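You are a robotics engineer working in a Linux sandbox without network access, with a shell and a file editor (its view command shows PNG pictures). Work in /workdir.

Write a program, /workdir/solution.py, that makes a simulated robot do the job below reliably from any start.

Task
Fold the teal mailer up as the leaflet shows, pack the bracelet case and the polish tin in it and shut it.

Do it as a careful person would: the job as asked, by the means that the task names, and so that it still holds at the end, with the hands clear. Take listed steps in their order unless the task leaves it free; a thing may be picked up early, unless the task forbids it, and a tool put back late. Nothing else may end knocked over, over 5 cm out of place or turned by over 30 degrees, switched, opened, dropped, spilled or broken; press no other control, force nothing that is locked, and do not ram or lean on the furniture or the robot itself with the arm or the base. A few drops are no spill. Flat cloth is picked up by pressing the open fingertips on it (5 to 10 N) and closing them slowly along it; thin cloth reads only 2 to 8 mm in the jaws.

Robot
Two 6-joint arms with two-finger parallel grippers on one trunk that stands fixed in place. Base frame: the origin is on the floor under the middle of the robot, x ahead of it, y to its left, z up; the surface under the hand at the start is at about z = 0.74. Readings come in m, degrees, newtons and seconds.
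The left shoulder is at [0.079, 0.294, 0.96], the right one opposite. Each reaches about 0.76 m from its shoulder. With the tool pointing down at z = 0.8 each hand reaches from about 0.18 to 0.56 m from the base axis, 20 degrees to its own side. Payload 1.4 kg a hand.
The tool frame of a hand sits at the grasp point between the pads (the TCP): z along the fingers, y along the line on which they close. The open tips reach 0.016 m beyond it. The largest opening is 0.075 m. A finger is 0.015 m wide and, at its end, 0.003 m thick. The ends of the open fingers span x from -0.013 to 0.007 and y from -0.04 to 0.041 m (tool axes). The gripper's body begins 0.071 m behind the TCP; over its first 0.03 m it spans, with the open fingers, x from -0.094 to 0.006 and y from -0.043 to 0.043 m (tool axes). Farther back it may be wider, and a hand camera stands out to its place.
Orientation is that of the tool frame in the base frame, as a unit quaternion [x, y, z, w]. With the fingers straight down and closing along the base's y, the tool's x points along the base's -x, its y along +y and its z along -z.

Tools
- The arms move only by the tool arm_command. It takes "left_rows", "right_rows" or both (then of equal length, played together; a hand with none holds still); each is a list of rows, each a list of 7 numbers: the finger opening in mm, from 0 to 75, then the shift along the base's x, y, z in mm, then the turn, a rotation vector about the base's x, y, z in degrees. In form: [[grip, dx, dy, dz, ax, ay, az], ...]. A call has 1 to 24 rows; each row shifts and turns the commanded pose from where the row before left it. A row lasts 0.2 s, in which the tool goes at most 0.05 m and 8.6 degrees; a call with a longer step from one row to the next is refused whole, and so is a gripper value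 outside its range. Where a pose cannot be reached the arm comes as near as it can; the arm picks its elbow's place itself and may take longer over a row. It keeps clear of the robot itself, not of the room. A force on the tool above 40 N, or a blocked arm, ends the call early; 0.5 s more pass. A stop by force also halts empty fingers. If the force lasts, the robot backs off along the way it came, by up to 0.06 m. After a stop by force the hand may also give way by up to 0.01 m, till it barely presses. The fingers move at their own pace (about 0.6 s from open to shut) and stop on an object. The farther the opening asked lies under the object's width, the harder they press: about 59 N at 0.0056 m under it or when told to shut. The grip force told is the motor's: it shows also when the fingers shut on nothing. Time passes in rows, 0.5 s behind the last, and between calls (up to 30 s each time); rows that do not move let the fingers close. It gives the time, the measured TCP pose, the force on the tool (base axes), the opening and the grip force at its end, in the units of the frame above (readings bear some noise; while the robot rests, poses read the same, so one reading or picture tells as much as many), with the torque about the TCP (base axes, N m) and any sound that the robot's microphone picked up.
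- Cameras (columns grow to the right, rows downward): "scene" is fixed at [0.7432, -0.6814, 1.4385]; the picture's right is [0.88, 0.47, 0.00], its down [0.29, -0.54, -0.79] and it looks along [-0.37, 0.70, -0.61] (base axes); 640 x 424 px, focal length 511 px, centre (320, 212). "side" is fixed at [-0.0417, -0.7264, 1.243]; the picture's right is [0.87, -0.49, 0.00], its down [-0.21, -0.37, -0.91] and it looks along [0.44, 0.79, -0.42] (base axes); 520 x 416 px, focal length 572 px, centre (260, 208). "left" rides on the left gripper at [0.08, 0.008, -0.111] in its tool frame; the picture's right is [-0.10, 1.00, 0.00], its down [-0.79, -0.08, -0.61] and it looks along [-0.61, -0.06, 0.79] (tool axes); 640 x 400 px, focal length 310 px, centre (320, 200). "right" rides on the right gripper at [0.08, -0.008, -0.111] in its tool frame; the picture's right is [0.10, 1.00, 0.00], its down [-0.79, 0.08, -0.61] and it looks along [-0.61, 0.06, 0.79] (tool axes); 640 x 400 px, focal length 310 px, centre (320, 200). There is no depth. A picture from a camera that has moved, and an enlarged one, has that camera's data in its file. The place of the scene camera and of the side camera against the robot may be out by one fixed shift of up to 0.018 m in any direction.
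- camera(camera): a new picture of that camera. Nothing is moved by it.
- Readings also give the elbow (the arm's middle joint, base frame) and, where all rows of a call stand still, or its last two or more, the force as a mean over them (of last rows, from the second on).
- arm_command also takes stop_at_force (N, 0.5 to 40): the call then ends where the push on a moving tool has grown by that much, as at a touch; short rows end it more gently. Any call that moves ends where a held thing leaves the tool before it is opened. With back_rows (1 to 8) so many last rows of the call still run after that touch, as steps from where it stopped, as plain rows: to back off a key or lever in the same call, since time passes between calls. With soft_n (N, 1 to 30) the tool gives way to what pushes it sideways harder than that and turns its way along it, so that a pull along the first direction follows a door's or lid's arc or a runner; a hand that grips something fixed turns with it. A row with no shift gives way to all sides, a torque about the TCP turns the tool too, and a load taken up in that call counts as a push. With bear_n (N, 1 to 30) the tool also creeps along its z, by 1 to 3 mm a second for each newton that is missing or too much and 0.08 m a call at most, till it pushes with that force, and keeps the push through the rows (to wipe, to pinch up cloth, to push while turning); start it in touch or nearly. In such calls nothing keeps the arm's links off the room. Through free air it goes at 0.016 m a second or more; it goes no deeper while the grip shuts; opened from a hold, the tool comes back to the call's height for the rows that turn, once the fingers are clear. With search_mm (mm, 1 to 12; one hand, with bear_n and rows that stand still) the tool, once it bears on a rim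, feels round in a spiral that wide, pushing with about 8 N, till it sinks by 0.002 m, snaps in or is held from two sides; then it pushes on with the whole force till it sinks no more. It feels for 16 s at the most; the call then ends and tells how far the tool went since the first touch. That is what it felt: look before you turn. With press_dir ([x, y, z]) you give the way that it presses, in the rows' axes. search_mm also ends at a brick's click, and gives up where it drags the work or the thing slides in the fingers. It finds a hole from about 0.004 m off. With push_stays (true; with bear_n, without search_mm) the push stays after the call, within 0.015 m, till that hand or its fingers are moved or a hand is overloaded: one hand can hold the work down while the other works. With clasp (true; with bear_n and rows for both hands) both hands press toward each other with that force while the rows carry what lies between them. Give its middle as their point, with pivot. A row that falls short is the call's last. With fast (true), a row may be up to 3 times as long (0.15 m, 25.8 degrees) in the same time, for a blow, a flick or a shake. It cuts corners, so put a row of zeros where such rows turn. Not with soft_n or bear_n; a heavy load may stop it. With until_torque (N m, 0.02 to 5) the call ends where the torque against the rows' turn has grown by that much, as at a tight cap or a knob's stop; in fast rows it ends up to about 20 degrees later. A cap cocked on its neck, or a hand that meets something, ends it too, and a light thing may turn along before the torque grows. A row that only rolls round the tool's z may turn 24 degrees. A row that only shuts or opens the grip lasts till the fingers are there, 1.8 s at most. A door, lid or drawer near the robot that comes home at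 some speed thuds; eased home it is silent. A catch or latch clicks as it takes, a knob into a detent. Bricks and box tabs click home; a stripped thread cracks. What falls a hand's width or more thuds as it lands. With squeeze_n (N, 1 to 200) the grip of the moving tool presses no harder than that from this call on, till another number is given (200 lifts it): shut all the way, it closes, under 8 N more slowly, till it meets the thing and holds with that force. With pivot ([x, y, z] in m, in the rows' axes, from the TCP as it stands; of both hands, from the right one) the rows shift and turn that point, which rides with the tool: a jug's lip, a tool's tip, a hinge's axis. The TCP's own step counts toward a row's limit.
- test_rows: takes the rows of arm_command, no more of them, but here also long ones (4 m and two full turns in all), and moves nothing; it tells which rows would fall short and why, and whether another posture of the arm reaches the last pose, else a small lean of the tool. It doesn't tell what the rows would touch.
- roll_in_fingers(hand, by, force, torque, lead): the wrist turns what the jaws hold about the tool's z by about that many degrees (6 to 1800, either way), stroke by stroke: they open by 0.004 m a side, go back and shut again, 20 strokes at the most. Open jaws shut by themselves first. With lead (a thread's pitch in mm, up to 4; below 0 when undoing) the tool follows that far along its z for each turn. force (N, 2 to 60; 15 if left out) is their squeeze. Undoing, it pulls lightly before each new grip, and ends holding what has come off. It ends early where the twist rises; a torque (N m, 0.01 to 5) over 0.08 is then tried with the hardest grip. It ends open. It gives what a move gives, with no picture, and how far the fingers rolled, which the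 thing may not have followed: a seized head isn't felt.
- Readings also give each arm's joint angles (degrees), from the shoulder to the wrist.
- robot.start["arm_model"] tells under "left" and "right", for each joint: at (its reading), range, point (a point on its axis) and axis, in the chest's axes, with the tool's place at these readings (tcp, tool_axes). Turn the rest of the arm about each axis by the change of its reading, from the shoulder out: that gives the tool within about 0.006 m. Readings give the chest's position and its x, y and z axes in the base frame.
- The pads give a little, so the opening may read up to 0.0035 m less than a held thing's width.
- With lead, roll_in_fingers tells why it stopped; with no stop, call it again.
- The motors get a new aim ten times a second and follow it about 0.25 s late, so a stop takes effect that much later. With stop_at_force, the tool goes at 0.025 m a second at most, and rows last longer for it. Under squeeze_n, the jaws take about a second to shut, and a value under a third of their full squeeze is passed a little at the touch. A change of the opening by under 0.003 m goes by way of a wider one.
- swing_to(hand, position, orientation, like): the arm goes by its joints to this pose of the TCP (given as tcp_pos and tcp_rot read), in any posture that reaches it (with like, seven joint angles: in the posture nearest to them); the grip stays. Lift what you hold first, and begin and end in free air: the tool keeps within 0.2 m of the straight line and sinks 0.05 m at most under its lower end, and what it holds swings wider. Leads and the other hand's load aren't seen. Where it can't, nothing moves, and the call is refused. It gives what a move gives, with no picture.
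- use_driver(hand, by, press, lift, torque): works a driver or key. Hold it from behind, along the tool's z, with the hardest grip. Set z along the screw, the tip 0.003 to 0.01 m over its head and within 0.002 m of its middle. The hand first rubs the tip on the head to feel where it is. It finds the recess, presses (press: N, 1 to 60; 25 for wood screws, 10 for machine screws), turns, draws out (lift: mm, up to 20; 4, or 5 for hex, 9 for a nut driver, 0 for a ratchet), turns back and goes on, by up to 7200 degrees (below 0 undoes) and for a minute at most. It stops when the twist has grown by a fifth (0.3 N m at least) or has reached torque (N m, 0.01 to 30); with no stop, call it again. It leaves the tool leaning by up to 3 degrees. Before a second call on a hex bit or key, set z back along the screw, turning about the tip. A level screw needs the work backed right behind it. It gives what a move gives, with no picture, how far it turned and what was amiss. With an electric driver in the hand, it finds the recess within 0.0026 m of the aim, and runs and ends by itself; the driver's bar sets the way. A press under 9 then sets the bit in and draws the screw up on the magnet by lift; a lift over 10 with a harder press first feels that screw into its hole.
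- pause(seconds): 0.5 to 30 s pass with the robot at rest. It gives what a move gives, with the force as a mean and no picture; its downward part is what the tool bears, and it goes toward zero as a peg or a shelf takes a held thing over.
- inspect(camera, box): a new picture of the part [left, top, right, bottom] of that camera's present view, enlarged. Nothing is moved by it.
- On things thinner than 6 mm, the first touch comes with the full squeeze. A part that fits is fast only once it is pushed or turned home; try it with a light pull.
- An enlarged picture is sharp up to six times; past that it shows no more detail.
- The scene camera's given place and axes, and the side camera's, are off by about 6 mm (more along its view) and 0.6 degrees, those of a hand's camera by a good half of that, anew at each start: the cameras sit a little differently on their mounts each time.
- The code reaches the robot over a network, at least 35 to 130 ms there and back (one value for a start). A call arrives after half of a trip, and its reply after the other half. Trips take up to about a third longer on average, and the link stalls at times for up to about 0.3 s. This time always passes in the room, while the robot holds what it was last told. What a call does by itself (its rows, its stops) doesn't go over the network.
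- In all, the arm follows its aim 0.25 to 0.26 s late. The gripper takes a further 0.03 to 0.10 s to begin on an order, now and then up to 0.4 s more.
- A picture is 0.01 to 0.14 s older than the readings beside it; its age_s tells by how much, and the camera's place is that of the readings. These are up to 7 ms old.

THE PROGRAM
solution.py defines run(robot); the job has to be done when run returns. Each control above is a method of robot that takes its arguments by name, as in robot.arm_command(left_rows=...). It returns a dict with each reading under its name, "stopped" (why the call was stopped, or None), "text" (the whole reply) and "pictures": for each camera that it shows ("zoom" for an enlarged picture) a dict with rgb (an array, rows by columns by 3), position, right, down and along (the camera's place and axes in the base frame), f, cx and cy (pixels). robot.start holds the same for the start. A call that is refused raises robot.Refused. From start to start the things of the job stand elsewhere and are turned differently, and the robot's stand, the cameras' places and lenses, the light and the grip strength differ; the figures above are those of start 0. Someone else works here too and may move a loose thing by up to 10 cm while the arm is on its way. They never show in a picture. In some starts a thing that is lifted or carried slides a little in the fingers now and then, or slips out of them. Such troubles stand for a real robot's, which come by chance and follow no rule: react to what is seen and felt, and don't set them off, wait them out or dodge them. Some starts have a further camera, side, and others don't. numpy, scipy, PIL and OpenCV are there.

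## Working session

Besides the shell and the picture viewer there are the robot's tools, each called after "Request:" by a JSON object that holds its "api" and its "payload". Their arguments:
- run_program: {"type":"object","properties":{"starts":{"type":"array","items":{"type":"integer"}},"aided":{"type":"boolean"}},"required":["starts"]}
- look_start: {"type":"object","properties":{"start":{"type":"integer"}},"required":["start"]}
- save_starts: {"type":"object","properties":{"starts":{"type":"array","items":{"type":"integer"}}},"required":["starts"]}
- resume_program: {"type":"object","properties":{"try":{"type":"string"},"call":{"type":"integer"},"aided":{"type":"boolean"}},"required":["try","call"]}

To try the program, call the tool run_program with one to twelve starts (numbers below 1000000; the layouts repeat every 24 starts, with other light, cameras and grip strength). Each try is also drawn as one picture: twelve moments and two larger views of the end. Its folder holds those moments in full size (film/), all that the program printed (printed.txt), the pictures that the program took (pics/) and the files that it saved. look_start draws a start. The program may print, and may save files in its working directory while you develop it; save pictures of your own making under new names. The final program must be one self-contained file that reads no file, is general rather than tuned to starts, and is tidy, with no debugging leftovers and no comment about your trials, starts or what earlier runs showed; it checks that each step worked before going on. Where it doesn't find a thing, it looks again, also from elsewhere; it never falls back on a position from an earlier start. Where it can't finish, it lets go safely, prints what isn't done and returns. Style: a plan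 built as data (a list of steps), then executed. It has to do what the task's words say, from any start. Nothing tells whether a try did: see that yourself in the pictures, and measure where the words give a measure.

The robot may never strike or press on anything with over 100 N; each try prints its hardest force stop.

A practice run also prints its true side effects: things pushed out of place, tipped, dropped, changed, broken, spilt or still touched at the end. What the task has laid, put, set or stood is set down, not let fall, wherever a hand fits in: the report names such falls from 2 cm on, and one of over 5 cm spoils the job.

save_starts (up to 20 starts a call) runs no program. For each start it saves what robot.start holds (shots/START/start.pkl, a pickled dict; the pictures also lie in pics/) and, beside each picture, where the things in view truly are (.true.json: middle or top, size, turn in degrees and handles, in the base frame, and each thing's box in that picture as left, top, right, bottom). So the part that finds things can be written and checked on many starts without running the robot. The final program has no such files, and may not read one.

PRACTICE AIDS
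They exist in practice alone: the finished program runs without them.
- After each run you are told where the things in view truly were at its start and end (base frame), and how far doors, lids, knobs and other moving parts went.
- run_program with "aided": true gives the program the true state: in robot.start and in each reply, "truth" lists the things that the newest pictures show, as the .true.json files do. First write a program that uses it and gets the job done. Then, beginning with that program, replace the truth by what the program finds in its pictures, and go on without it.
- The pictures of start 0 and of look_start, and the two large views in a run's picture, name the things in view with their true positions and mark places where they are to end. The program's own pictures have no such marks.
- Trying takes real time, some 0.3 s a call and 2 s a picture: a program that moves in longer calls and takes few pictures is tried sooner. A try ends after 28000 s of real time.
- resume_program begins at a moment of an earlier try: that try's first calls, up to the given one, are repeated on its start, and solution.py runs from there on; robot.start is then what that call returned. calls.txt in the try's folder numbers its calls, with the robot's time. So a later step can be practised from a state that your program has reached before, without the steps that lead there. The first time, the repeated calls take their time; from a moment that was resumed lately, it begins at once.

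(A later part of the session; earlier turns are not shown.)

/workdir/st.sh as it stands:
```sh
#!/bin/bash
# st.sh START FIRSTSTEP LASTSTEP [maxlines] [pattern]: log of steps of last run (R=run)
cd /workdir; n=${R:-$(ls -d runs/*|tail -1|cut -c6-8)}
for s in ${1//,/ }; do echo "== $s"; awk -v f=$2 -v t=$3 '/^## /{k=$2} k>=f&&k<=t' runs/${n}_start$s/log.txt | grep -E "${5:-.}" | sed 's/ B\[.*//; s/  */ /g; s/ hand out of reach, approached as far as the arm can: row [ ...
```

Request:
{"api": "run_program", "payload": {"starts": [117,121,64,112,115,54,47,119,103,43], "aided": true}}

```text
start 117: the program ran to its end; ended at 69 s after 73 calls; force stops 0; side effects: none; picture: runs/084_start117/film.png
truly, at the start (base frame, m): teal mailer middle [0.383, -0.03, 0.741], turned -144.0 degrees; bracelet case middle [0.354, 0.333, 0.748], turned -7.0 degrees; teal mailer inside top [0.384, -0.031, 0.742], turned -144.0 degrees; polish tin middle [0.476, -0.294, 0.75], turned 5.0 degrees; teal mailer right back ear middle [0.343, -0.171, 0.741], turned to 0.0 degrees (shut 90.0, open 0.0); teal mailer inner wall middle [0.293, 0.095, 0.741], turned to -0.0 degrees (shut 90.0, open 0.0); teal mailer wall top middle [0.311, 0.071, 0.741], turned to -0.0 degrees (shut 90.0, open 0.0); teal mailer front wall middle [0.329, 0.045, 0.741], turned to -0.0 degrees (shut 90.0, open 0.0); teal mailer right lid wing middle [0.407, -0.242, 0.741], turned to 0.0 degrees (shut 90.0, open 0.0); teal mailer right side middle [0.29, -0.097, 0.741], turned to 0.0 degrees (shut 90.0, open 0.0); teal mailer left front ear middle [0.423, 0.111, 0.741], turned to -0.0 degrees (shut 90.0, open 0.0); teal mailer back wall middle [0.437, -0.106, 0.741], turned to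 0.0 degrees (shut 90.0, open 0.0); teal mailer lid middle [0.489, -0.179, 0.741], turned to -0.0 degrees (shut 90.0, open 0.0); teal mailer right front ear middle [0.237, -0.022, 0.741], turned to -0.0 degrees (shut 90.0, open 0.0); teal mailer left side middle [0.476, 0.036, 0.741], turned to -0.0 degrees (shut 90.0, open 0.0); teal mailer lid flap middle [0.539, -0.248, 0.741], turned to -0.0 degrees (shut 90.0, open 0.0)
truly, at the end (base frame, m): teal mailer middle [0.382, -0.029, 0.741], turned -144.0 degrees; bracelet case middle [0.354, 0.333, 0.748], turned -7.0 degrees; teal mailer inside top [0.383, -0.03, 0.742], turned -144.0 degrees; polish tin middle [0.439, 0.414, 0.748], turned 46.0 degrees; teal mailer right lid wing middle [0.406, -0.241, 0.741], turned to 0.0 degrees (shut 90.0, open 0.0); teal mailer right back ear middle [0.342, -0.17, 0.741], turned to 0.0 degrees (shut 90.0, open 0.0); teal mailer lid flap middle [0.538, -0.247, 0.741], turned to 0.0 degrees (shut 90.0, open 0.0); teal mailer lid middle [0.488, -0.178, 0.741], turned to 0.0 degrees (shut 90.0, open 0.0); teal mailer right side middle [0.289, -0.096, 0.741], turned to 0.0 degrees (shut 90.0, open 0.0); teal mailer back wall middle [0.436, -0.105, 0.741], turned to -0.0 degrees (shut 90.0, open 0.0); teal mailer left front ear middle [0.422, 0.112, 0.741], turned to 0.0 degrees (shut 90.0, open 0.0); copper face plate middle [0.4, -0.65, 0.747], turned -90.0 degrees; teal mailer left lid wing middle [0.575, -0.12, 0.741], turned to 0.0 degrees (shut 90.0, open 0.0); teal mailer inner wall middle [0.292, 0.097, 0.741], turned to 0.0 degrees (shut 90.0, open 0.0); teal mailer right front ear middle [0.236, -0.021, 0.741], turned to 0.0 degrees (shut 90.0, open 0.0); teal mailer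 wall top middle [0.31, 0.072, 0.741], turned to 0.3 degrees (shut 90.0, open 0.0)
truly, parts that move: teal mailer right back ear turns from 90 (shut) to 0 (open) degrees: 0 at the start, 0 to 0 on the way, 0 at the end; teal mailer inner wall turns from 90 (shut) to 0 (open) degrees: -0 at the start, -0 to -0 on the way, 0 at the end; teal mailer wall top turns from 90 (shut) to 0 (open) degrees: -0 at the start, -0 to 0.3 on the way, 0.3 at the end; teal mailer front wall turns from 90 (shut) to 0 (open) degrees: -0 at the start, -0 to -0 on the way, -0 at the end; teal mailer right lid wing turns from 90 (shut) to 0 (open) degrees: 0 at the start, 0 to 0 on the way, 0 at the end; teal mailer right side turns from 90 (shut) to 0 (open) degrees: 0 at the start, 0 to 0 on the way, 0 at the end; teal mailer left front ear turns from 90 (shut) to 0 (open) degrees: -0 at the start, -0 to -0 on the way, 0 at the end; teal mailer back wall turns from 90 (shut) to 0 (open) degrees: 0 at the start, 0 to 0 on the way, -0 at the end
FAILED 2 square the blank ^^^
  File "solution.py", line 1725, in square_blank
    goal[1:] += (apply(self.state.place(), 38 * V) - apply(self.state.place(goal), 38 * V))[:2]
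numpy._core._exceptions._UFuncOutputCastingError: Cannot cast ufunc 'add' output from dtype('float64') to dtype('int64') with casting rule 'same_kind'

start 121: the program ran to its end; ended at 1115 s after 759 calls; force stops 0; side effects: none; picture: runs/084_start121/film.png
truly, at the start (base frame, m): teal mailer middle [0.475, -0.143, 0.741], turned 146.0 degrees; bracelet case middle [0.651, 0.157, 0.748], turned -69.0 degrees; teal mailer inside top [0.474, -0.144, 0.742], turned 146.0 degrees; polish tin middle [0.382, -0.392, 0.75], turned 131.0 degrees; teal mailer right lid wing middle [0.285, -0.24, 0.741], turned to 0.0 degrees (shut 90.0, open 0.0); teal mailer lid middle [0.374, -0.295, 0.741], turned to -0.0 degrees (shut 90.0, open 0.0); teal mailer lid flap middle [0.326, -0.366, 0.741], turned to -0.0 degrees (shut 90.0, open 0.0); teal mailer back wall middle [0.423, -0.22, 0.741], turned to 0.0 degrees (shut 90.0, open 0.0); teal mailer right back ear middle [0.329, -0.156, 0.741], turned to 0.0 degrees (shut 90.0, open 0.0); teal mailer left lid wing middle [0.458, -0.355, 0.741], turned to 0.0 degrees (shut 90.0, open 0.0); teal mailer left back ear middle [0.519, -0.282, 0.741], turned to 0.0 degrees (shut 90.0, open 0.0); teal mailer right side middle [0.379, -0.079, 0.741], turned to -0.0 degrees (shut 90.0, open 0.0); teal mailer left side middle [0.57, -0.206, 0.741], turned to 0.0 degrees (shut 90.0, open 0.0); teal mailer right front ear middle [0.43, -0.003, 0.741], turned to -0.0 degrees (shut 90.0, open 0.0); teal mailer front wall middle [0.526, -0.065, 0.741], turned to -0.0 degrees (shut 90.0, open 0.0); teal mailer wall top middle [0.543, -0.039, 0.741], turned to -0.0 degrees (shut 90.0, open 0.0)
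truly, at the end (base frame, m): teal mailer middle [0.472, 0.089, 0.741], turned -177.0 degrees; bracelet case middle [0.408, 0.353, 0.748], turned -1.0 degrees; teal mailer inside top [0.472, 0.088, 0.742], turned -177.0 degrees; polish tin middle [0.528, 0.33, 0.748], turned -168.0 degrees; teal mailer left lid wing middle [0.565, -0.092, 0.762], turned to 92.8 degrees (shut 90.0, open 0.0); teal mailer left back ear middle [0.532, 0.027, 0.769], turned to 84.1 degrees (shut 90.0, open 0.0); teal mailer lid middle [0.483, -0.094, 0.741], turned to 0.0 degrees (shut 90.0, open 0.0); teal mailer back wall middle [0.478, -0.004, 0.741], turned to -0.0 degrees (shut 90.0, open 0.0); teal mailer right back ear middle [0.419, 0.018, 0.77], turned to 80.5 degrees (shut 90.0, open 0.0); teal mailer right lid wing middle [0.381, -0.103, 0.748], turned to 19.9 degrees (shut 90.0, open 0.0); teal mailer lid flap middle [0.488, -0.179, 0.741], turned to 0.5 degrees (shut 90.0, open 0.0); teal mailer left side middle [0.557, 0.094, 0.77], turned to 91.3 degrees (shut 90.0, open 0.0); teal mailer right side middle [0.386, 0.084, 0.77], turned to 89.1 degrees (shut 90.0, open 0.0); teal mailer wall top middle [0.468, 0.151, 0.798], turned to 88.3 degrees (shut 90.0, open 0.0); teal mailer inner wall middle [0.469, 0.148, 0.77], turned to 90.9 degrees (shut 90.0, open 0.0); teal mailer left front ear middle [0.524, 0.154, 0.769], turned to 89.6 degrees (shut 90.0, open 0.0)
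truly, parts that move: teal mailer right lid wing turns from 90 (shut) to 0 (open) degrees: 0 at the start, 0 to 41 on the way, 19.9 at the end; teal mailer lid turns from 90 (shut) to 0 (open) degrees: -0 at the start, -1 to 11.2 on the way, 0 at the end; teal mailer lid flap turns from 90 (shut) to 0 (open) degrees: -0 at the start, -0 to 0.6 on the way, 0.5 at the end; teal mailer back wall turns from 90 (shut) to 0 (open) degrees: 0 at the start, -10.8 to 6.8 on the way, -0 at the end; teal mailer right back ear turns from 90 (shut) to 0 (open) degrees: 0 at the start, -2.8 to 139.4 on the way, 80.5 at the end; teal mailer left lid wing turns from 90 (shut) to 0 (open) degrees: 0 at the start, 0 to 157 on the way, 92.8 at the end; teal mailer left back ear turns from 90 (shut) to 0 (open) degrees: 0 at the start, -2.1 to 142.9 on the way, 84.1 at the end; teal mailer right side turns from 90 (shut) to 0 (open) degrees: -0 at the start, -0 to 139.8 on the way, 89.1 at the end
FAILED 21 fold the near wing it did not take

start 64: the program ran to its end; ended at 905 s after 652 calls; force stops 0; side effects: none; picture: runs/084_start64/film.png
truly, at the start (base frame, m): teal mailer middle [0.415, 0.028, 0.741], turned 149.0 degrees; bracelet case middle [0.403, 0.366, 0.748], turned -160.0 degrees; teal mailer inside top [0.415, 0.027, 0.742], turned 149.0 degrees; polish tin middle [0.492, -0.329, 0.748], turned 142.0 degrees; teal mailer right side middle [0.317, 0.088, 0.741], turned to -0.0 degrees (shut 90.0, open 0.0); teal mailer right front ear middle [0.365, 0.166, 0.741], turned to -0.0 degrees (shut 90.0, open 0.0); teal mailer right lid wing middle [0.23, -0.077, 0.741], turned to 0.0 degrees (shut 90.0, open 0.0); teal mailer lid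 middle [0.32, -0.128, 0.741], turned to -0.0 degrees (shut 90.0, open 0.0); teal mailer right back ear middle [0.27, 0.009, 0.741], turned to 0.0 degrees (shut 90.0, open 0.0); teal mailer lid flap middle [0.276, -0.201, 0.741], turned to -0.0 degrees (shut 90.0, open 0.0); teal mailer back wall middle [0.367, -0.051, 0.741], turned to -0.0 degrees (shut 90.0, open 0.0); teal mailer front wall middle [0.464, 0.108, 0.741], turned to -0.0 degrees (shut 90.0, open 0.0); teal mailer wall top middle [0.48, 0.134, 0.741], turned to -0.0 degrees (shut 90.0, open 0.0); teal mailer left lid wing middle [0.408, -0.185, 0.741], turned to 0.0 degrees (shut 90.0, open 0.0); teal mailer inner wall middle [0.495, 0.16, 0.741], turned to -0.0 degrees (shut 90.0, open 0.0); teal mailer left back ear middle [0.465, -0.109, 0.741], turned to 0.0 degrees (shut 90.0, open 0.0)
truly, at the end (base frame, m): teal mailer middle [0.398, 0.084, 0.741], turned -176.0 degrees; bracelet case middle [0.403, 0.366, 0.748], turned -160.0 degrees; teal mailer inside top [0.398, 0.082, 0.742], turned -176.0 degrees; polish tin middle [0.368, 0.443, 0.748], turned -163.0 degrees; teal mailer right side middle [0.312, 0.078, 0.77], turned to 90.8 degrees (shut 90.0, open 0.0); teal mailer right front ear middle [0.338, 0.142, 0.769], turned to 89.6 degrees (shut 90.0, open 0.0); teal mailer wall top middle [0.394, 0.146, 0.798], turned to 88.6 degrees (shut 90.0, open 0.0); teal mailer inner wall middle [0.394, 0.143, 0.77], turned to 90.7 degrees (shut 90.0, open 0.0); teal mailer front wall middle [0.394, 0.148, 0.77], turned to 89.5 degrees (shut 90.0, open 0.0); teal mailer right back ear middle [0.345, 0.01, 0.77], turned to 74.0 degrees (shut 90.0, open 0.0); teal mailer left front ear middle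 [0.451, 0.15, 0.77], turned to 89.6 degrees (shut 90.0, open 0.0); teal mailer back wall middle [0.404, -0.009, 0.741], turned to -1.4 degrees (shut 90.0, open 0.0); teal mailer left back ear middle [0.462, 0.014, 0.771], turned to 67.2 degrees (shut 90.0, open 0.0); teal mailer left side middle [0.484, 0.089, 0.77], turned to 89.1 degrees (shut 90.0, open 0.0); teal mailer lid flap middle [0.415, -0.183, 0.757], turned to 0.6 degrees (shut 90.0, open 0.0); teal mailer right lid wing middle [0.329, -0.105, 0.769], turned to 94.0 degrees (shut 90.0, open 0.0)
truly, parts that move: teal mailer right side turns from 90 (shut) to 0 (open) degrees: -0 at the start, -0 to 146.6 on the way, 90.8 at the end; teal mailer right front ear turns from 90 (shut) to 0 (open) degrees: -0 at the start, -11.8 to 158.1 on the way, 89.6 at the end; teal mailer right lid wing turns from 90 (shut) to 0 (open) degrees: 0 at the start, 0 to 158.7 on the way, 94 at the end; teal mailer lid turns from 90 (shut) to 0 (open) degrees: -0 at the start, -0.6 to 31.4 on the way, 7.3 at the end; teal mailer right back ear turns from 90 (shut) to 0 (open) degrees: 0 at the start, -12.1 to 146 on the way, 74 at the end; teal mailer lid flap turns from 90 (shut) to 0 (open) degrees: -0 at the start, -0 to 0.6 on the way, 0.6 at the end; teal mailer back wall turns from 90 (shut) to 0 (open) degrees: -0 at the start, -11.1 to 7.3 on the way, -1.4 at the end; teal mailer front wall turns from 90 (shut) to 0 (open) degrees: -0 at the start, -0.3 to 90.5 on the way, 89.5 at the end
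FAILED 22 lift the back wall it did not take

start 112: the program ran to its end; ended at 976 s after 692 calls; force stops 0; side effects: none; picture: runs/084_start112/film.png
truly, at the start (base frame, m): teal mailer middle [0.415, 0.028, 0.741], turned 149.0 degrees; bracelet case middle [0.403, 0.366, 0.748], turned -160.0 degrees; teal mailer inside top [0.415, 0.027, 0.742], turned 149.0 degrees; polish tin middle [0.492, -0.329, 0.748], turned 142.0 degrees; teal mailer right side middle [0.317, 0.088, 0.741], turned to -0.0 degrees (shut 90.0, open 0.0); teal mailer right front ear middle [0.365, 0.166, 0.741], turned to -0.0 degrees (shut 90.0, open 0.0); teal mailer right back ear middle [0.27, 0.009, 0.741], turned to 0.0 degrees (shut 90.0, open 0.0); teal mailer front wall middle [0.464, 0.108, 0.741], turned to -0.0 degrees (shut 90.0, open 0.0); teal mailer wall top middle [0.48, 0.134, 0.741], turned to -0.0 degrees (shut 90.0, open 0.0); teal mailer back wall middle [0.367, -0.052, 0.741], turned to -0.0 degrees (shut 90.0, open 0.0); teal mailer inner wall middle [0.495, 0.16, 0.741], turned to -0.0 degrees (shut 90.0, open 0.0); teal mailer right lid wing middle [0.23, -0.077, 0.741], turned to 0.0 degrees (shut 90.0, open 0.0); teal mailer lid flap middle [0.276, -0.201, 0.741], turned to -0.0 degrees (shut 90.0, open 0.0); teal mailer lid middle [0.32, -0.128, 0.741], turned to -0.0 degrees (shut 90.0, open 0.0); copper face plate middle [0.45, -0.65, 0.747], turned -90.0 degrees; teal mailer left side middle [0.513, -0.031, 0.741], turned to -0.0 degrees (shut 90.0, open 0.0)
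truly, at the end (base frame, m): teal mailer wall top middle [0.388, 0.21, 0.798], turned to 95.3 degrees (shut 90.0, open 0.0); teal mailer front wall middle [0.387, 0.213, 0.77], turned to 89.6 degrees (shut 90.0, open 0.0); teal mailer inner wall middle [0.388, 0.208, 0.769], turned to 83.9 degrees (shut 90.0, open 0.0); teal mailer lid flap middle [0.388, 0.204, 0.768], turned to 85.2 degrees (shut 90.0, open 0.0); teal mailer lid middle [0.391, 0.142, 0.795], turned to 94.7 degrees (shut 90.0, open 0.0); teal mailer right lid wing middle [0.31, 0.141, 0.774], turned to 93.3 degrees (shut 90.0, open 0.0); teal mailer right side middle [0.305, 0.144, 0.77], turned to 89.7 degrees (shut 90.0, open 0.0); teal mailer left side middle [0.476, 0.152, 0.77], turned to 90.9 degrees (shut 90.0, open 0.0); teal mailer back wall middle [0.394, 0.082, 0.77], turned to 88.0 degrees (shut 90.0, open 0.0); copper face plate middle [0.45, -0.65, 0.747], turned -90.0 degrees
truly, parts that move: teal mailer right side turns from 90 (shut) to 0 (open) degrees: -0 at the start, -0 to 148 on the way, 89.7 at the end; teal mailer right front ear turns from 90 (shut) to 0 (open) degrees: -0 at the start, -14.7 to 147.3 on the way, 89.6 at the end; teal mailer right back ear turns from 90 (shut) to 0 (open) degrees: 0 at the start, -14.9 to 151.9 on the way, 89.5 at the end; teal mailer front wall turns from 90 (shut) to 0 (open) degrees: -0 at the start, -0.2 to 90.8 on the way, 89.6 at the end; teal mailer wall top turns from 90 (shut) to 0 (open) degrees: -0 at the start, -0 to 102.1 on the way, 95.3 at the end; teal mailer back wall turns from 90 (shut) to 0 (open) degrees: -0 at the start, -11.4 to 90.5 on the way, 88 at the end; teal mailer inner wall turns from 90 (shut) to 0 (open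) degrees: -0 at the start, -0 to 103.4 on the way, 83.9 at the end; teal mailer right lid wing turns from 90 (shut) to 0 (open) degrees: 0 at the start, 0 to 157.7 on the way, 93.3 at the end

start 115: the program ran to its end; ended at 77 s after 79 calls; force stops 0; side effects: none; picture: runs/084_start115/film.png
truly, at the start (base frame, m): teal mailer middle [0.336, -0.018, 0.741], turned 28.0 degrees; bracelet case middle [0.529, 0.441, 0.748], turned -48.0 degrees; teal mailer inside top [0.336, -0.017, 0.742], turned 28.0 degrees; polish tin middle [0.295, -0.328, 0.748], turned 140.0 degrees; teal mailer right lid wing middle [0.342, 0.195, 0.741], turned to 0.0 degrees (shut 90.0, open 0.0); teal mailer lid middle [0.252, 0.144, 0.741], turned to -0.0 degrees (shut 90.0, open 0.0); teal mailer right back ear middle [0.395, 0.116, 0.741], turned to 0.0 degrees (shut 90.0, open 0.0); teal mailer lid flap middle [0.212, 0.219, 0.741], turned to 0.0 degrees (shut 90.0, open 0.0); teal mailer back wall middle [0.293, 0.065, 0.741], turned to -0.0 degrees (shut 90.0, open 0.0); teal mailer left front ear middle [0.278, -0.152, 0.741], turned to -0.0 degrees (shut 90.0, open 0.0); teal mailer right side middle [0.438, 0.035, 0.741], turned to -0.0 degrees (shut 90.0, open 0.0); teal mailer front wall middle [0.38, -0.1, 0.741], turned to -0.0 degrees (shut 90.0, open 0.0); teal mailer left lid wing middle [0.158, 0.099, 0.741], turned to 0.0 degrees (shut 90.0, open 0.0); teal mailer wall top middle [0.394, -0.128, 0.741], turned to -0.0 degrees (shut 90.0, open 0.0); teal mailer left side middle [0.235, -0.071, 0.741], turned to -0.0 degrees (shut 90.0, open 0.0); teal mailer inner wall middle [0.408, -0.155, 0.741], turned to -0.0 degrees (shut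 90.0, open 0.0)
truly, at the end (base frame, m): teal mailer middle [0.336, -0.017, 0.741], turned 28.0 degrees; bracelet case middle [0.428, -0.368, 0.748], turned -180.0 degrees; teal mailer inside top [0.336, -0.016, 0.742], turned 28.0 degrees; polish tin middle [0.295, -0.328, 0.748], turned 140.0 degrees; teal mailer right lid wing middle [0.342, 0.196, 0.741], turned to 0.1 degrees (shut 90.0, open 0.0); teal mailer inner wall middle [0.408, -0.154, 0.741], turned to 0.0 degrees (shut 90.0, open 0.0); teal mailer lid flap middle [0.212, 0.221, 0.741], turned to 0.0 degrees (shut 90.0, open 0.0); teal mailer wall top middle [0.394, -0.127, 0.741], turned to 0.0 degrees (shut 90.0, open 0.0); copper face plate middle [0.4, -0.6, 0.747], turned -90.0 degrees; teal mailer lid middle [0.252, 0.145, 0.741], turned to -0.0 degrees (shut 90.0, open 0.0); teal mailer left front ear middle [0.278, -0.151, 0.741], turned to 0.0 degrees (shut 90.0, open 0.0); teal mailer front wall middle [0.38, -0.099, 0.741], turned to -0.0 degrees (shut 90.0, open 0.0); teal mailer right back ear middle [0.395, 0.117, 0.741], turned to 0.0 degrees (shut 90.0, open 0.0); teal mailer back wall middle [0.293, 0.066, 0.741], turned to 0.0 degrees (shut 90.0, open 0.0); teal mailer right front ear middle [0.48, -0.045, 0.741], turned to -0.0 degrees (shut 90.0, open 0.0); teal mailer left lid wing middle [0.158, 0.1, 0.741], turned to 0.0 degrees (shut 90.0, open 0.0)
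truly, parts that move: teal mailer right lid wing turns from 90 (shut) to 0 (open) degrees: 0 at the start, 0 to 0.1 on the way, 0.1 at the end; teal mailer lid turns from 90 (shut) to 0 (open) degrees: -0 at the start, -0 to -0 on the way, -0 at the end; teal mailer right back ear turns from 90 (shut) to 0 (open) degrees: 0 at the start, 0 to 0 on the way, 0 at the end; teal mailer lid flap turns from 90 (shut) to 0 (open) degrees: 0 at the start, 0 to 0 on the way, 0 at the end; teal mailer back wall turns from 90 (shut) to 0 (open) degrees: -0 at the start, -0 to -0 on the way, 0 at the end; teal mailer left front ear turns from 90 (shut) to 0 (open) degrees: -0 at the start, -0 to -0 on the way, 0 at the end; teal mailer right side turns from 90 (shut) to 0 (open) degrees: -0 at the start, -0 to -0 on the way, 0 at the end; teal mailer front wall turns from 90 (shut) to 0 (open) degrees: -0 at the start, -0 to -0 on the way, -0 at the end
FAILED 2 square the blank ^^^
  File "solution.py", line 1725, in square_blank
    goal[1:] += (apply(self.state.place(), 38 * V) - apply(self.state.place(goal), 38 * V))[:2]
numpy._core._exceptions._UFuncOutputCastingError: Cannot cast ufunc 'add' output from dtype('float64') to dtype('int64') with casting rule 'same_kind'

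start 54: the program ran to its end; ended at 512 s after 389 calls; force stops 0; side effects: post mailer on the floor; picture: runs/084_start54/film.png
truly, at the start (base frame, m): teal mailer middle [0.503, 0.014, 0.741], turned 158.0 degrees; bracelet case middle [0.576, 0.343, 0.748], turned 15.0 degrees; teal mailer inside top [0.503, 0.013, 0.742], turned 158.0 degrees; polish tin middle [0.442, -0.44, 0.748], turned -177.0 degrees; teal mailer lid flap middle [0.401, -0.234, 0.741], turned to -0.0 degrees (shut 90.0, open 0.0); teal mailer right front ear middle [0.432, 0.142, 0.741], turned to -0.0 degrees (shut 90.0, open 0.0)
truly, at the end (base frame, m): teal mailer middle [0.445, 0.252, 0.005], turned 120.0 degrees; bracelet case middle [0.576, 0.343, 0.748], turned 15.0 degrees; teal mailer inside top [0.444, 0.251, 0.006], turned 120.0 degrees; polish tin middle [0.404, 0.347, 0.748], turned -171.0 degrees
truly, parts that move: teal mailer lid flap turns from 90 (shut) to 0 (open) degrees: -0 at the start, -0 to 0.4 on the way, 0.3 at the end; teal mailer right front ear turns from 90 (shut) to 0 (open) degrees: -0 at the start, -5.2 to 150.3 on the way, 87.9 at the end; teal mailer lid turns from 90 (shut) to 0 (open) degrees: -0 at the start, -1.1 to 11.2 on the way, -1.1 at the end; teal mailer right lid wing turns from 90 (shut) to 0 (open) degrees: 0 at the start, 0 to 0.5 on the way, 0.4 at the end; teal mailer right side turns from 90 (shut) to 0 (open) degrees: -0 at the start, -0 to 142.3 on the way, 75.3 at the end; teal mailer left lid wing turns from 90 (shut) to 0 (open) degrees: 0 at the start, 0 to 37.4 on the way, 18.5 at the end; teal mailer front wall turns from 90 (shut) to 0 (open) degrees: -0 at the start, -2 to 0.4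 on the way, 0 at the end; teal mailer back wall turns from 90 (shut) to 0 (open) degrees: -0 at the start, -10.9 to 7.7 on the way, -0.5 at the end
FAILED 11 fold the far back ear in the far back ear could not be seen

start 47: the program ran to its end; ended at 943 s after 732 calls; force stops 0; side effects: none; picture: runs/084_start47/film.png
truly, at the start (base frame, m): teal mailer middle [0.421, -0.035, 0.741], turned 151.0 degrees; bracelet case middle [0.535, 0.297, 0.748], turned -132.0 degrees; teal mailer inside top [0.42, -0.036, 0.742], turned 151.0 degrees; polish tin middle [0.511, -0.408, 0.748], turned 36.0 degrees; copper face plate middle [0.45, -0.75, 0.747], turned -90.0 degrees; teal mailer lid flap middle [0.292, -0.27, 0.741], turned to -0.0 degrees (shut 90.0, open 0.0); teal mailer left lid wing middle [0.422, -0.248, 0.741], turned to 0.0 degrees (shut 90.0, open 0.0); teal mailer lid middle [0.333, -0.195, 0.741], turned to -0.0 degrees (shut 90.0, open 0.0); straight brass ray middle [0.342, -0.897, 0.745], turned 86.0 degrees; teal mailer right front ear middle [0.365, 0.1, 0.741], turned to -0.0 degrees (shut 90.0, open 0.0); straight brass ray middle [0.445, -0.897, 0.745], turned 88.0 degrees
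truly, at the end (base frame, m): teal mailer wall top middle [0.421, 0.197, 0.798], turned to 88.5 degrees (shut 90.0, open 0.0); teal mailer front wall middle [0.421, 0.199, 0.77], turned to 89.5 degrees (shut 90.0, open 0.0); teal mailer inner wall middle [0.421, 0.194, 0.77], turned to 90.8 degrees (shut 90.0, open 0.0); teal mailer lid flap middle [0.421, 0.19, 0.768], turned to 85.1 degrees (shut 90.0, open 0.0); teal mailer right side middle [0.336, 0.133, 0.77], turned to 90.0 degrees (shut 90.0, open 0.0); teal mailer right lid wing middle [0.341, 0.13, 0.774], turned to 94.8 degrees (shut 90.0, open 0.0); teal mailer lid middle [0.422, 0.129, 0.795], turned to 94.7 degrees (shut 90.0, open 0.0); teal mailer left lid wing middle [0.502, 0.132, 0.774], turned to 96.4 degrees (shut 90.0, open 0.0); teal mailer left side middle [0.507, 0.136, 0.77], turned to 90.8 degrees (shut 90.0, open 0.0); teal mailer back wall middle [0.423, 0.069, 0.77], turned to 88.0 degrees (shut 90.0, open 0.0); leaflet middle [0.755, -0.197, 0.873], turned -88.0 degrees
truly, parts that move: teal mailer lid flap turns from 90 (shut) to 0 (open) degrees: -0 at the start, -0 to 118.5 on the way, 85.1 at the end; teal mailer left lid wing turns from 90 (shut) to 0 (open) degrees: 0 at the start, 0 to 163.1 on the way, 96.4 at the end; teal mailer lid turns from 90 (shut) to 0 (open) degrees: -0 at the start, -0.4 to 94.8 on the way, 94.7 at the end; teal mailer right front ear turns from 90 (shut) to 0 (open) degrees: -0 at the start, -10.3 to 149.2 on the way, 89.6 at the end; teal mailer right side turns from 90 (shut) to 0 (open) degrees: -0 at the start, -0 to 145.9 on the way, 90 at the end; teal mailer back wall turns from 90 (shut) to 0 (open) degrees: -0 at the start, -10.7 to 90.5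 on the way, 88 at the end; teal mailer front wall turns from 90 (shut) to 0 (open) degrees: -0 at the start, -0 to 90.9 on the way, 89.5 at the end; teal mailer right lid wing turns from 90 (shut) to 0 (open) degrees: 0 at the start, 0 to 160.5 on the way, 94.8 at the end

start 119: the program ran to its end; ended at 931 s after 672 calls; force stops 0; side effects: none; picture: runs/084_start119/film.png
truly, at the start (base frame, m): teal mailer middle [0.421, -0.035, 0.741], turned 151.0 degrees; bracelet case middle [0.535, 0.297, 0.748], turned -132.0 degrees; teal mailer inside top [0.42, -0.036, 0.742], turned 151.0 degrees; polish tin middle [0.511, -0.408, 0.748], turned 36.0 degrees; teal mailer lid middle [0.333, -0.195, 0.741], turned to -0.0 degrees (shut 90.0, open 0.0); teal mailer back wall middle [0.376, -0.116, 0.741], turned to -0.0 degrees (shut 90.0, open 0.0); teal mailer left lid wing middle [0.422, -0.248, 0.741], turned to 0.0 degrees (shut 90.0, open 0.0); teal mailer lid flap middle [0.292, -0.27, 0.741], turned to -0.0 degrees (shut 90.0, open 0.0); teal mailer right lid wing middle [0.24, -0.148, 0.741], turned to 0.0 degrees (shut 90.0, open 0.0); teal mailer left back ear middle [0.477, -0.17, 0.741], turned to 0.0 degrees (shut 90.0, open 0.0); teal mailer right back ear middle [0.277, -0.06, 0.741], turned to 0.0 degrees (shut 90.0, open 0.0); teal mailer left side middle [0.521, -0.09, 0.741], turned to -0.0 degrees (shut 90.0, open 0.0); teal mailer right side middle [0.321, 0.02, 0.741], turned to -0.0 degrees (shut 90.0, open 0.0); teal mailer front wall middle [0.466, 0.047, 0.741], turned to -0.0 degrees (shut 90.0, open 0.0); teal mailer left front ear middle [0.565, -0.01, 0.741], turned to -0.0 degrees (shut 90.0, open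 0.0); teal mailer right front ear middle [0.365, 0.1, 0.741], turned to -0.0 degrees (shut 90.0, open 0.0)
truly, at the end (base frame, m): teal mailer wall top middle [0.416, 0.197, 0.798], turned to 88.6 degrees (shut 90.0, open 0.0); teal mailer front wall middle [0.416, 0.2, 0.77], turned to 89.5 degrees (shut 90.0, open 0.0); teal mailer inner wall middle [0.416, 0.195, 0.77], turned to 90.7 degrees (shut 90.0, open 0.0); teal mailer lid flap middle [0.416, 0.191, 0.768], turned to 85.2 degrees (shut 90.0, open 0.0); teal mailer right lid wing middle [0.339, 0.128, 0.774], turned to 94.4 degrees (shut 90.0, open 0.0); teal mailer right side middle [0.333, 0.13, 0.77], turned to 89.6 degrees (shut 90.0, open 0.0); teal mailer lid middle [0.42, 0.13, 0.795], turned to 94.7 degrees (shut 90.0, open 0.0); teal mailer left side middle [0.505, 0.14, 0.77], turned to 90.6 degrees (shut 90.0, open 0.0); teal mailer back wall middle [0.423, 0.07, 0.77], turned to 88.0 degrees (shut 90.0, open 0.0); leaflet middle [0.755, -0.197, 0.873], turned -88.0 degrees
truly, parts that move: teal mailer lid turns from 90 (shut) to 0 (open) degrees: -0 at the start, -0.8 to 94.8 on the way, 94.7 at the end; teal mailer back wall turns from 90 (shut) to 0 (open) degrees: -0 at the start, -10.9 to 90.5 on the way, 88 at the end; teal mailer left lid wing turns from 90 (shut) to 0 (open) degrees: 0 at the start, 0 to 161.6 on the way, 95.4 at the end; teal mailer lid flap turns from 90 (shut) to 0 (open) degrees: -0 at the start, -0 to 119.8 on the way, 85.2 at the end; teal mailer right lid wing turns from 90 (shut) to 0 (open) degrees: 0 at the start, 0 to 159.8 on the way, 94.4 at the end; teal mailer left back ear turns from 90 (shut) to 0 (open) degrees: 0 at the start, -1.3 to 159.5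 on the way, 89.8 at the end; teal mailer right back ear turns from 90 (shut) to 0 (open) degrees: 0 at the start, -10.6 to 147.6 on the way, 89.5 at the end; teal mailer left side turns from 90 (shut) to 0 (open) degrees: -0 at the start, -0 to 138.3 on the way, 90.6 at the end

start 103: the program ran to its end; ended at 999 s after 692 calls; force stops 0; side effects: none; picture: runs/084_start103/film.png
truly, at the start (base frame, m): teal mailer middle [0.482, -0.027, 0.741], turned 160.0 degrees; bracelet case middle [0.528, 0.293, 0.748], turned -37.0 degrees; teal mailer inside top [0.481, -0.028, 0.742], turned 160.0 degrees; polish tin middle [0.57, -0.374, 0.748], turned -124.0 degrees; teal mailer lid flap middle [0.392, -0.28, 0.741], turned to -0.0 degrees (shut 90.0, open 0.0); teal mailer right lid wing middle [0.322, -0.168, 0.741], turned to 0.0 degrees (shut 90.0, open 0.0); teal mailer lid middle [0.421, -0.199, 0.741], turned to -0.0 degrees (shut 90.0, open 0.0); copper face plate middle [0.5, -0.7, 0.747], turned -90.0 degrees
truly, at the end (base frame, m): teal mailer wall top middle [0.42, 0.195, 0.798], turned to 90.5 degrees (shut 90.0, open 0.0); teal mailer front wall middle [0.42, 0.197, 0.77], turned to 89.5 degrees (shut 90.0, open 0.0); teal mailer inner wall middle [0.42, 0.192, 0.77], turned to 88.8 degrees (shut 90.0, open 0.0); teal mailer lid flap middle [0.42, 0.189, 0.768], turned to 85.2 degrees (shut 90.0, open 0.0); teal mailer right lid wing middle [0.342, 0.124, 0.774], turned to 90.2 degrees (shut 90.0, open 0.0); teal mailer right side middle [0.338, 0.127, 0.77], turned to 89.6 degrees (shut 90.0, open 0.0); teal mailer lid middle [0.424, 0.127, 0.795], turned to 94.6 degrees (shut 90.0, open 0.0); teal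 mailer left side middle [0.51, 0.138, 0.77], turned to 89.9 degrees (shut 90.0, open 0.0); teal mailer back wall middle [0.428, 0.067, 0.77], turned to 88.0 degrees (shut 90.0, open 0.0); copper face plate middle [0.5, -0.7, 0.747], turned -90.0 degrees
truly, parts that move: teal mailer lid flap turns from 90 (shut) to 0 (open) degrees: -0 at the start, -0 to 121.3 on the way, 85.2 at the end; teal mailer right lid wing turns from 90 (shut) to 0 (open) degrees: 0 at the start, 0 to 152.8 on the way, 90.2 at the end; teal mailer lid turns from 90 (shut) to 0 (open) degrees: -0 at the start, -0.6 to 94.6 on the way, 94.6 at the end; teal mailer right front ear turns from 90 (shut) to 0 (open) degrees: -0 at the start, -2.8 to 154.7 on the way, 89.6 at the end; teal mailer right side turns from 90 (shut) to 0 (open) degrees: -0 at the start, -0.2 to 140.1 on the way, 89.6 at the end; teal mailer front wall turns from 90 (shut) to 0 (open) degrees: -0 at the start, -0.3 to 91.3 on the way, 89.5 at the end; teal mailer wall top turns from 90 (shut) to 0 (open) degrees: -0 at the start, -0 to 97.3 on the way, 90.5 at the end; teal mailer left lid wing turns from 90 (shut) to 0 (open) degrees: 0 at the start, 0 to 163.3 on the way, 96.5 at the end

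start 43: the program ran to its end; ended at 72 s after 74 calls; force stops 0; side effects: none; picture: runs/084_start43/film.png
truly, at the start (base frame, m): teal mailer middle [0.336, -0.018, 0.741], turned 28.0 degrees; bracelet case middle [0.529, 0.441, 0.748], turned -48.0 degrees; teal mailer inside top [0.336, -0.017, 0.742], turned 28.0 degrees; polish tin middle [0.295, -0.328, 0.748], turned 140.0 degrees; teal mailer left front ear middle [0.278, -0.152, 0.741], turned to -0.0 degrees (shut 90.0, open 0.0); teal mailer front wall middle [0.38, -0.1, 0.741], turned to -0.0 degrees (shut 90.0, open 0.0); teal mailer wall top middle [0.394, -0.128, 0.741], turned to -0.0 degrees (shut 90.0, open 0.0); teal mailer left side middle [0.235, -0.071, 0.741], turned to -0.0 degrees (shut 90.0, open 0.0); teal mailer inner wall middle [0.408, -0.155, 0.741], turned to -0.0 degrees (shut 90.0, open 0.0); teal mailer left back ear middle [0.193, 0.01, 0.741], turned to 0.0 degrees (shut 90.0, open 0.0); teal mailer right front ear middle [0.48, -0.046, 0.741], turned to -0.0 degrees (shut 90.0, open 0.0); teal mailer back wall middle [0.293, 0.065, 0.741], turned to -0.0 degrees (shut 90.0, open 0.0); teal mailer right side middle [0.438, 0.035, 0.741], turned to -0.0 degrees (shut 90.0, open 0.0); teal mailer right back ear middle [0.395, 0.116, 0.741], turned to 0.0 degrees (shut 90.0, open 0.0); teal mailer left lid wing middle [0.158, 0.099, 0.741], turned to 0.0 degrees (shut 90.0, open 0.0); teal mailer lid middle [0.252, 0.144, 0.741], turned to -0.0 degrees (shut 90.0, open 0.0)
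truly, at the end (base frame, m): teal mailer middle [0.336, -0.016, 0.741], turned 28.0 degrees; bracelet case middle [0.428, -0.346, 0.748], turned 0.0 degrees; teal mailer inside top [0.336, -0.015, 0.742], turned 28.0 degrees; polish tin middle [0.295, -0.328, 0.748], turned 140.0 degrees; teal mailer inner wall middle [0.408, -0.153, 0.741], turned to -0.0 degrees (shut 90.0, open 0.0); teal mailer right lid wing middle [0.341, 0.197, 0.741], turned to 0.1 degrees (shut 90.0, open 0.0); teal mailer lid flap middle [0.212, 0.221, 0.741], turned to 0.0 degrees (shut 90.0, open 0.0); teal mailer wall top middle [0.394, -0.126, 0.741], turned to -0.0 degrees (shut 90.0, open 0.0); teal mailer left front ear middle [0.278, -0.151, 0.741], turned to -0.0 degrees (shut 90.0, open 0.0); teal mailer front wall middle [0.38, -0.099, 0.741], turned to -0.0 degrees (shut 90.0, open 0.0); teal mailer lid middle [0.251, 0.145, 0.741], turned to 0.0 degrees (shut 90.0, open 0.0); copper face plate middle [0.4, -0.6, 0.747], turned -90.0 degrees; teal mailer right back ear middle [0.395, 0.118, 0.741], turned to -0.0 degrees (shut 90.0, open 0.0); teal mailer right front ear middle [0.48, -0.044, 0.741], turned to -0.0 degrees (shut 90.0, open 0.0); teal mailer back wall middle [0.293, 0.066, 0.741], turned to -0.0 degrees (shut 90.0, open 0.0); teal mailer left lid wing middle [0.158, 0.1, 0.741], turned to -0.0 degrees (shut 90.0, open 0.0)
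truly, parts that move: teal mailer left front ear turns from 90 (shut) to 0 (open) degrees: -0 at the start, -0 to -0 on the way, -0 at the end; teal mailer front wall turns from 90 (shut) to 0 (open) degrees: -0 at the start, -0 to -0 on the way, -0 at the end; teal mailer wall top turns from 90 (shut) to 0 (open) degrees: -0 at the start, -0 to -0 on the way, -0 at the end; teal mailer left side turns from 90 (shut) to 0 (open) degrees: -0 at the start, -0 to -0 on the way, 0 at the end; teal mailer inner wall turns from 90 (shut) to 0 (open) degrees: -0 at the start, -0 to -0 on the way, -0 at the end; teal mailer left back ear turns from 90 (shut) to 0 (open) degrees: 0 at the start, 0 to 0.1 on the way, 0.1 at the end; teal mailer right front ear turns from 90 (shut) to 0 (open) degrees: -0 at the start, -0 to -0 on the way, -0 at the end; teal mailer back wall turns from 90 (shut) to 0 (open) degrees: -0 at the start, -0 to -0 on the way, -0 at the end
FAILED 2 square the blank ^^^
  File "solution.py", line 1725, in square_blank
    goal[1:] += (apply(self.state.place(), 38 * V) - apply(self.state.place(goal), 38 * V))[:2]
numpy._core._exceptions._UFuncOutputCastingError: Cannot cast ufunc 'add' output from dtype('float64') to dtype('int64') with casting rule 'same_kind'
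```

```bash
cd /workdir; for d in runs/084_start*; do echo -n "$d: "; awk '/^## /{k=$2} k==2 && /(scene|side) .*B\[/{match($0,/B\[[^]]*\]/); s=substr($0,RSTART,RLENGTH); if(s!=p) printf "%s ",s; p=s}' $d/log.txt | tr -s ' ' | tr -d '.'; grep -h "edge" $d/log.txt | cut -c1-16; done; R=084 ./st.sh 54 3 11 130
```

```text
runs/084_start103: B[-11 484 -27] B[ -4 411 31] B[ -3 400 36]    edge 307.5 [[
runs/084_start112: B[-31 416 29] B[-15 411 18] B[ -4 399 20] B[ -1 389 43]    edge 251.1 [[
runs/084_start115:    edge 205.0 [[
runs/084_start117:    edge 194.6 [[
runs/084_start119: B[-12 422 -30] B[ -2 388 37]    edge 248.6 [[
runs/084_start121: B[ -25 440 -141] B[ -17 417 -144] B[ -11 398 -148] B[-11 400 -12] B[ -9 396 21] B[ -8 397 31] B[ -7 397 31]    edge 294.4 [[
runs/084_start43:    edge 204.7 [[
runs/084_start47: B[-11 420 -30] B[ -2 386 37]    edge 247.8 [[
runs/084_start54: B[-10 505 13] B[ -3 439 33]    edge 348.9 [[
runs/084_start64: B[-31 416 28] B[-16 408 28] B[ -9 397 33] B[ -5 392 31] B[ -4 388 32]    edge 259.3 [[
== 54
## 3 fold the near side up t=121
113 left 0.85
120 left 0.91
 scan ns 2.5 true 14.0 margin 3.2
121 scene 0.89
 scan ns 5.0 true 14.0 margin 3.3
122 side 0.92
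 scan ns 12.5 true 14.0 margin 33.6
127 left 0.88 ns=14/13~1
134 >> peak ns=142 nfe=-5 nbe=-5 F [ 6 -2 3] tip [ 19 -44 17] w 74.8
137 left 0.92 nfe=-1/-0~0 nbe=-1/0~0
 scan ns 82.5 true 84.0 margin 38.6
saved 138 t 170.8
## 4 draw the blank within reach t=171
140 left 0.86 ns=84/84~0
149 left 0.88
saved 149 t 182.4
## 5 lift the far wing t=182
154 left 0.87
162 >> hoisted fw=37 ns=82 lid=11 bw=-11 tilt 38 F [ 4 -2 -2] tip [ 30 -34 138] w 1.0
167 right 0.91 bw=-0/-0~0 lid=-0/-0~0 ns=84/87~1
 scan fw 17.5 true 18.8 margin 4.3
168 scene 0.88
 scan fw 20.0 true 18.8 margin 8.5
saved 168 t 210.5
## 6 fold the far side up t=210
173 left 0.00 fs=6/14~1 fw=19/20~3
174 scene 0.00 fs=6/14~1
175 side 0.00 fs=6/14~1
 search 0.4 [ 3 402 32]
177 scene 0.60 fw=0/5~2
 shapes [21.2]
178 left 0.00 fw=0/5~2
186 >> hoisted ns=70 fs=47 bw=8 fw=32 lid=3 tilt 47 F [-3 1 -3] tip [ 25 -32 135] w 1.0
191 left 0.85 fw=-0/4~2 bw=-0/1~1 lid=0/-0~1 ns=84/84~0 fw=19/19~1
 scan fs 30.0 true 24.4 margin 9.6
196 left 0.87 fs=24/25~1
203 >> peak fs=140 ffe=-2 fbe=-2 F [-2 0 1] tip [-24 -38 20] w 74.9
206 left 0.94 fw=-0/4~1
 scan fs 80.0 true 82.1 margin 22.0
saved 207 t 269.7
## 7 set the near side upright t=270
## 8 fold the near front ear in t=270
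212 left 0.92 fw=-0/4~1 fs=82/81~3
218 >> peak nfe=150 ns=78 F [-1 1 -1] tip [ 46 -16 5] w 31.8
220 left 0.82
 scan nfe 92.5 true 88.8 margin 15.6
saved 221 t 295.0
## 9 fold the far front ear in t=295
226 left 0.89 fw=-0/4~1
 [229] stopped in row 17 (left hand): the held thing left the tool; the commanded pose is now the measured one
233 >> peak ffe=93 fw=-2 fs=91 fbe=-4 nfe=88 tilt 1 F [ 0 -7 4] tip [-56 -29 10] w 32.3
 [234] stopped in row 5 (left hand): the held thing left the tool; the commanded pose is now the measured one
236 left 0.72 fw=-0/4~1 fs=80/81~1 fbe=0/-1~0
 scan ffe 65.0 true 54.7 margin 9.3
237 scene 0.85
 scan ffe 65.0 true 54.7 margin 9.3
238 side 0.82 wt=1/-4~2
 scan ffe 65.0 true 54.7 margin 8.9
239 right 0.90 wt=1/-4~2
 scan ffe 62.5 true 54.7 margin 11.0
241 left 0.89 wt=1/-4~2
 scan ffe 57.5 true 54.7 margin 16.8
247 left 0.93 wt=1/-5~2 ffe=55/55~0
253 >> peak ffe=153 fs=67 F [ 1 -1 2] tip [-49 -15 7] w 31.6
255 left 0.85 wt=1/-5~2 fs=70/70~1
 scan ffe 92.5 true 90.7 margin 15.0
saved 256 t 352.9
## 10 fold the near back ear in t=353
261 right 0.90 wt=1/-5~2 ffe=91/91~1
267 >> peak nbe=156 F [-1 -0 1] tip [45 15 7] w 31.8
269 right 0.84 wt=1/-5~2 ns=75/75~0
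 scan nbe 92.5 true 92.4 margin 15.9
saved 270 t 381.9
## 11 fold the far back ear in t=382
275 right 0.95 wt=1/-5~2 nbe=92/92~1
 [278] stopped in row 15 (right hand): the held thing left the tool; the commanded pose is now the measured one
282 >> peak ffe=98 fbe=34 fs=84 F [-1 -1 1] tip [-45 15 7] w 31.8
284 right 0.00 wt=1/-5~2 fs=82/70~5 ffe=95/90~1
285 scene 0.00 wt=1/-5~2 fs=82/70~5 ffe=95/90~1
286 side 0.00 wt=1/-5~2 fs=82/70~5 ffe=95/90~1
287 left 0.00 wt=1/-5~2 fs=82/70~5 ffe=95/90~1
289 right 0.00 wt=1/-5~2 fs=82/70~5 ffe=95/90~1
!! trouble the far back ear could not be seen
 [292] heard: thud, thud
298 scene 0.00
298 side 0.00
 shapes [0]
 search 0.2 [ 48 342 276]
 search 0.0 [-42 658 356]
 shapes [0]
305 scene 0.00
305 side 0.00
305 left 0.00
 shapes [0]
 search 0.1 [ 33 578 -140]
 search 0.0 [-42 658 356]
 shapes [0]
312 right 0.00
313 scene 0.00
314 side 0.00
 search 0.2 [ 24 306 216]
 search 0.1 [-39 570 368]
 shapes [0]
322 >> peak tilt 3 F [-0 -0 0] tip [-48 14 8] w 31.8
324 right 0.00
325 scene 0.00
326 side 0.00
327 left 0.00
329 right 0.00
!! trouble the far back ear could not be seen
338 scene 0.00
338 side 0.00
 shapes [0]
 search 0.2 [-48 278 304]
 search 0.0 [-42 658 364]
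 shapes [0]
 resync left 35.0 5.0
346 scene 0.00
346 side 0.00
346 left 0.00
 shapes [0]
 search 0.1 [ 33 574 -136]
 search 0.0 [-42 658 364]
 shapes [0]
353 right 0.00
354 scene 0.00
355 side 0.00
 search 0.2 [ 24 306 220]
 search 0.1 [-39 566 368]
```

```bash
cd /workdir && R=084 ./st.sh 121 19 21 70; R=084 ./st.sh 64 20 22 70
```

```text
== 121
## 19 fold the far wing t=762
536 right 0.45 fbe=88/83~0
547 >> peak fw=157 F [-1 0 2] tip [-10 203 15] w 75.0
550 right 0.93 fbe=88/84~0
 scan fw 95.0 true 93.1 margin 11.1
saved 552 t 799.4
## 20 slide the tray along t=799
554 left 0.76 fbe=84/83~0
563 left 0.78
saved 563 t 814.7
## 21 fold the near wing t=815
568 left 0.68
576 >> hoisted nw=41 tilt 41 F [-2 0 -1] tip [-26 -33 136] w 1.0
581 right 0.88
 scan nw 17.5 true 21.2 margin 5.6
582 scene 0.83
 scan nw 17.5 true 21.2 margin 5.3
583 side 0.88
 scan nw 22.5 true 21.2 margin 24.1
588 right 0.75 nw=21/17~1 fbe=87/84~0 fw=93/95~0
599 >> peak F [ 1 -1 -0] tip [ 12 203 16] w 75.0
602 right 0.87 fbe=88/84~0
 scan nw 22.5 true 19.9 margin 4.1
603 scene 0.89 fbe=88/84~0
 scan nw 22.5 true 19.9 margin 4.1
604 side 0.86 fbe=88/84~0
 scan nw 20.0 true 19.9 margin 29.6
611 right 0.80 fbe=84/84~0
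622 >> peak F [ 1 -0 -0] tip [ 11 202 14] w 75.0
625 right 0.89
 scan nw 22.5 true 20.2 margin 6.6
626 scene 0.89
 scan nw 22.5 true 20.2 margin 6.6
627 side 0.89
 scan nw 20.0 true 20.2 margin 26.7
634 right 0.77
645 >> peak F [ 2 1 -0] tip [ 10 202 12] w 75.0
648 right 0.88
 scan nw 25.0 true 20.7 margin 4.2
649 scene 0.89
 scan nw 25.0 true 20.7 margin 4.2
650 side 0.87
 scan nw 20.0 true 20.7 margin 24.5
651 left 0.74
 scan nw 20.0 true 20.7 margin 24.5
653 right 0.91
 scan nw 20.0 true 20.7 margin 26.9
660 right 0.67
671 >> peak F [2 0 1] tip [ 10 204 10] w 75.0
674 right 0.87
 scan nw 20.0 true 20.8 margin 4.9
675 scene 0.92
 scan nw 20.0 true 20.8 margin 7.2
676 side 0.88
 scan nw 20.0 true 20.8 margin 26.6
683 right 0.79
695 >> peak F [ 2 -0 0] tip [ 9 202 9] w 75.0
698 right 0.88
 scan nw 22.5 true 20.8 margin 8.5
699 scene 0.88
 scan nw 22.5 true 20.8 margin 11.1
700 side 0.89
 scan nw 20.0 true 20.8 margin 21.4
701 left 0.74
 scan nw 20.0 true 20.8 margin 21.4
703 right 0.87
 scan nw 20.0 true 20.8 margin 23.0
710 right 0.66
722 >> peak F [2 1 0] tip [ 9 202 6] w 75.0
725 right 0.85
== 64
## 20 slide the tray along t=761
559 left 0.74 bw=-0/0~0 nbe=73/85~0 fbe=69/69~0
568 left 0.75 nbe=73/85~0
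saved 568 t 776.0
## 21 fold the near wing t=776
573 left 0.67 nbe=73/85~0
581 >> hoisted nw=41 lid=4 bw=-4 tilt 42 F [ 1 -2 0] tip [-23 -35 135] w 1.5
586 right 0.89 bw=-0/0~0 lid=0/-0~0 nbe=73/85~0
 scan nw 22.5 true 21.3 margin 10.9
591 right 0.60 bw=7/0~0 nbe=73/85~0 nw=21/24~1 fbe=66/69~0 fw=97/99~0
602 >> peak nw=159 tilt 6 F [1 1 1] tip [ 12 202 15] w 74.7
605 right 0.74 bw=6/0~0 nbe=73/85~0
 scan nw 95.0 true 94.1 margin 11.4
saved 607 t 838.4
## 22 lift the back wall t=838
609 left 0.77 bw=-0/0~0 nbe=73/85~0 nw=94/95~3 fbe=63/69~0
617 >> hoisted bw=6 lid=21 tilt 27 F [-1 -3 5] tip [87 33 84] w 1.2
622 left 0.71 nbe=73/85~0 fbe=64/69~0
 scan bw 2.5 true -1.3 margin 71.8
624 left 0.72 bw=-1/3~0 lid=6/-0~0 nbe=73/85~0 fbe=64/69~0
632 >> hoisted bw=7 lid=23 tilt 29 F [ 1 -5 6] tip [86 31 87] w 1.1
637 left 0.65 ns=90/86~1 nbe=74/85~0
 scan bw 5.0 true -1.3 margin 70.5
639 left 0.69 bw=-1/4~0 lid=7/-0~0 ns=90/86~0 nbe=74/85~0
647 >> hoisted bw=7 lid=27 tilt 35 F [ 1 -5 6] tip [87 26 92] w 1.1
652 left 0.67 ns=91/86~0 nbe=74/85~0
 scan bw 5.0 true -1.4 margin 72.2
!! FAILED 22 lift the back wall it did not take
```

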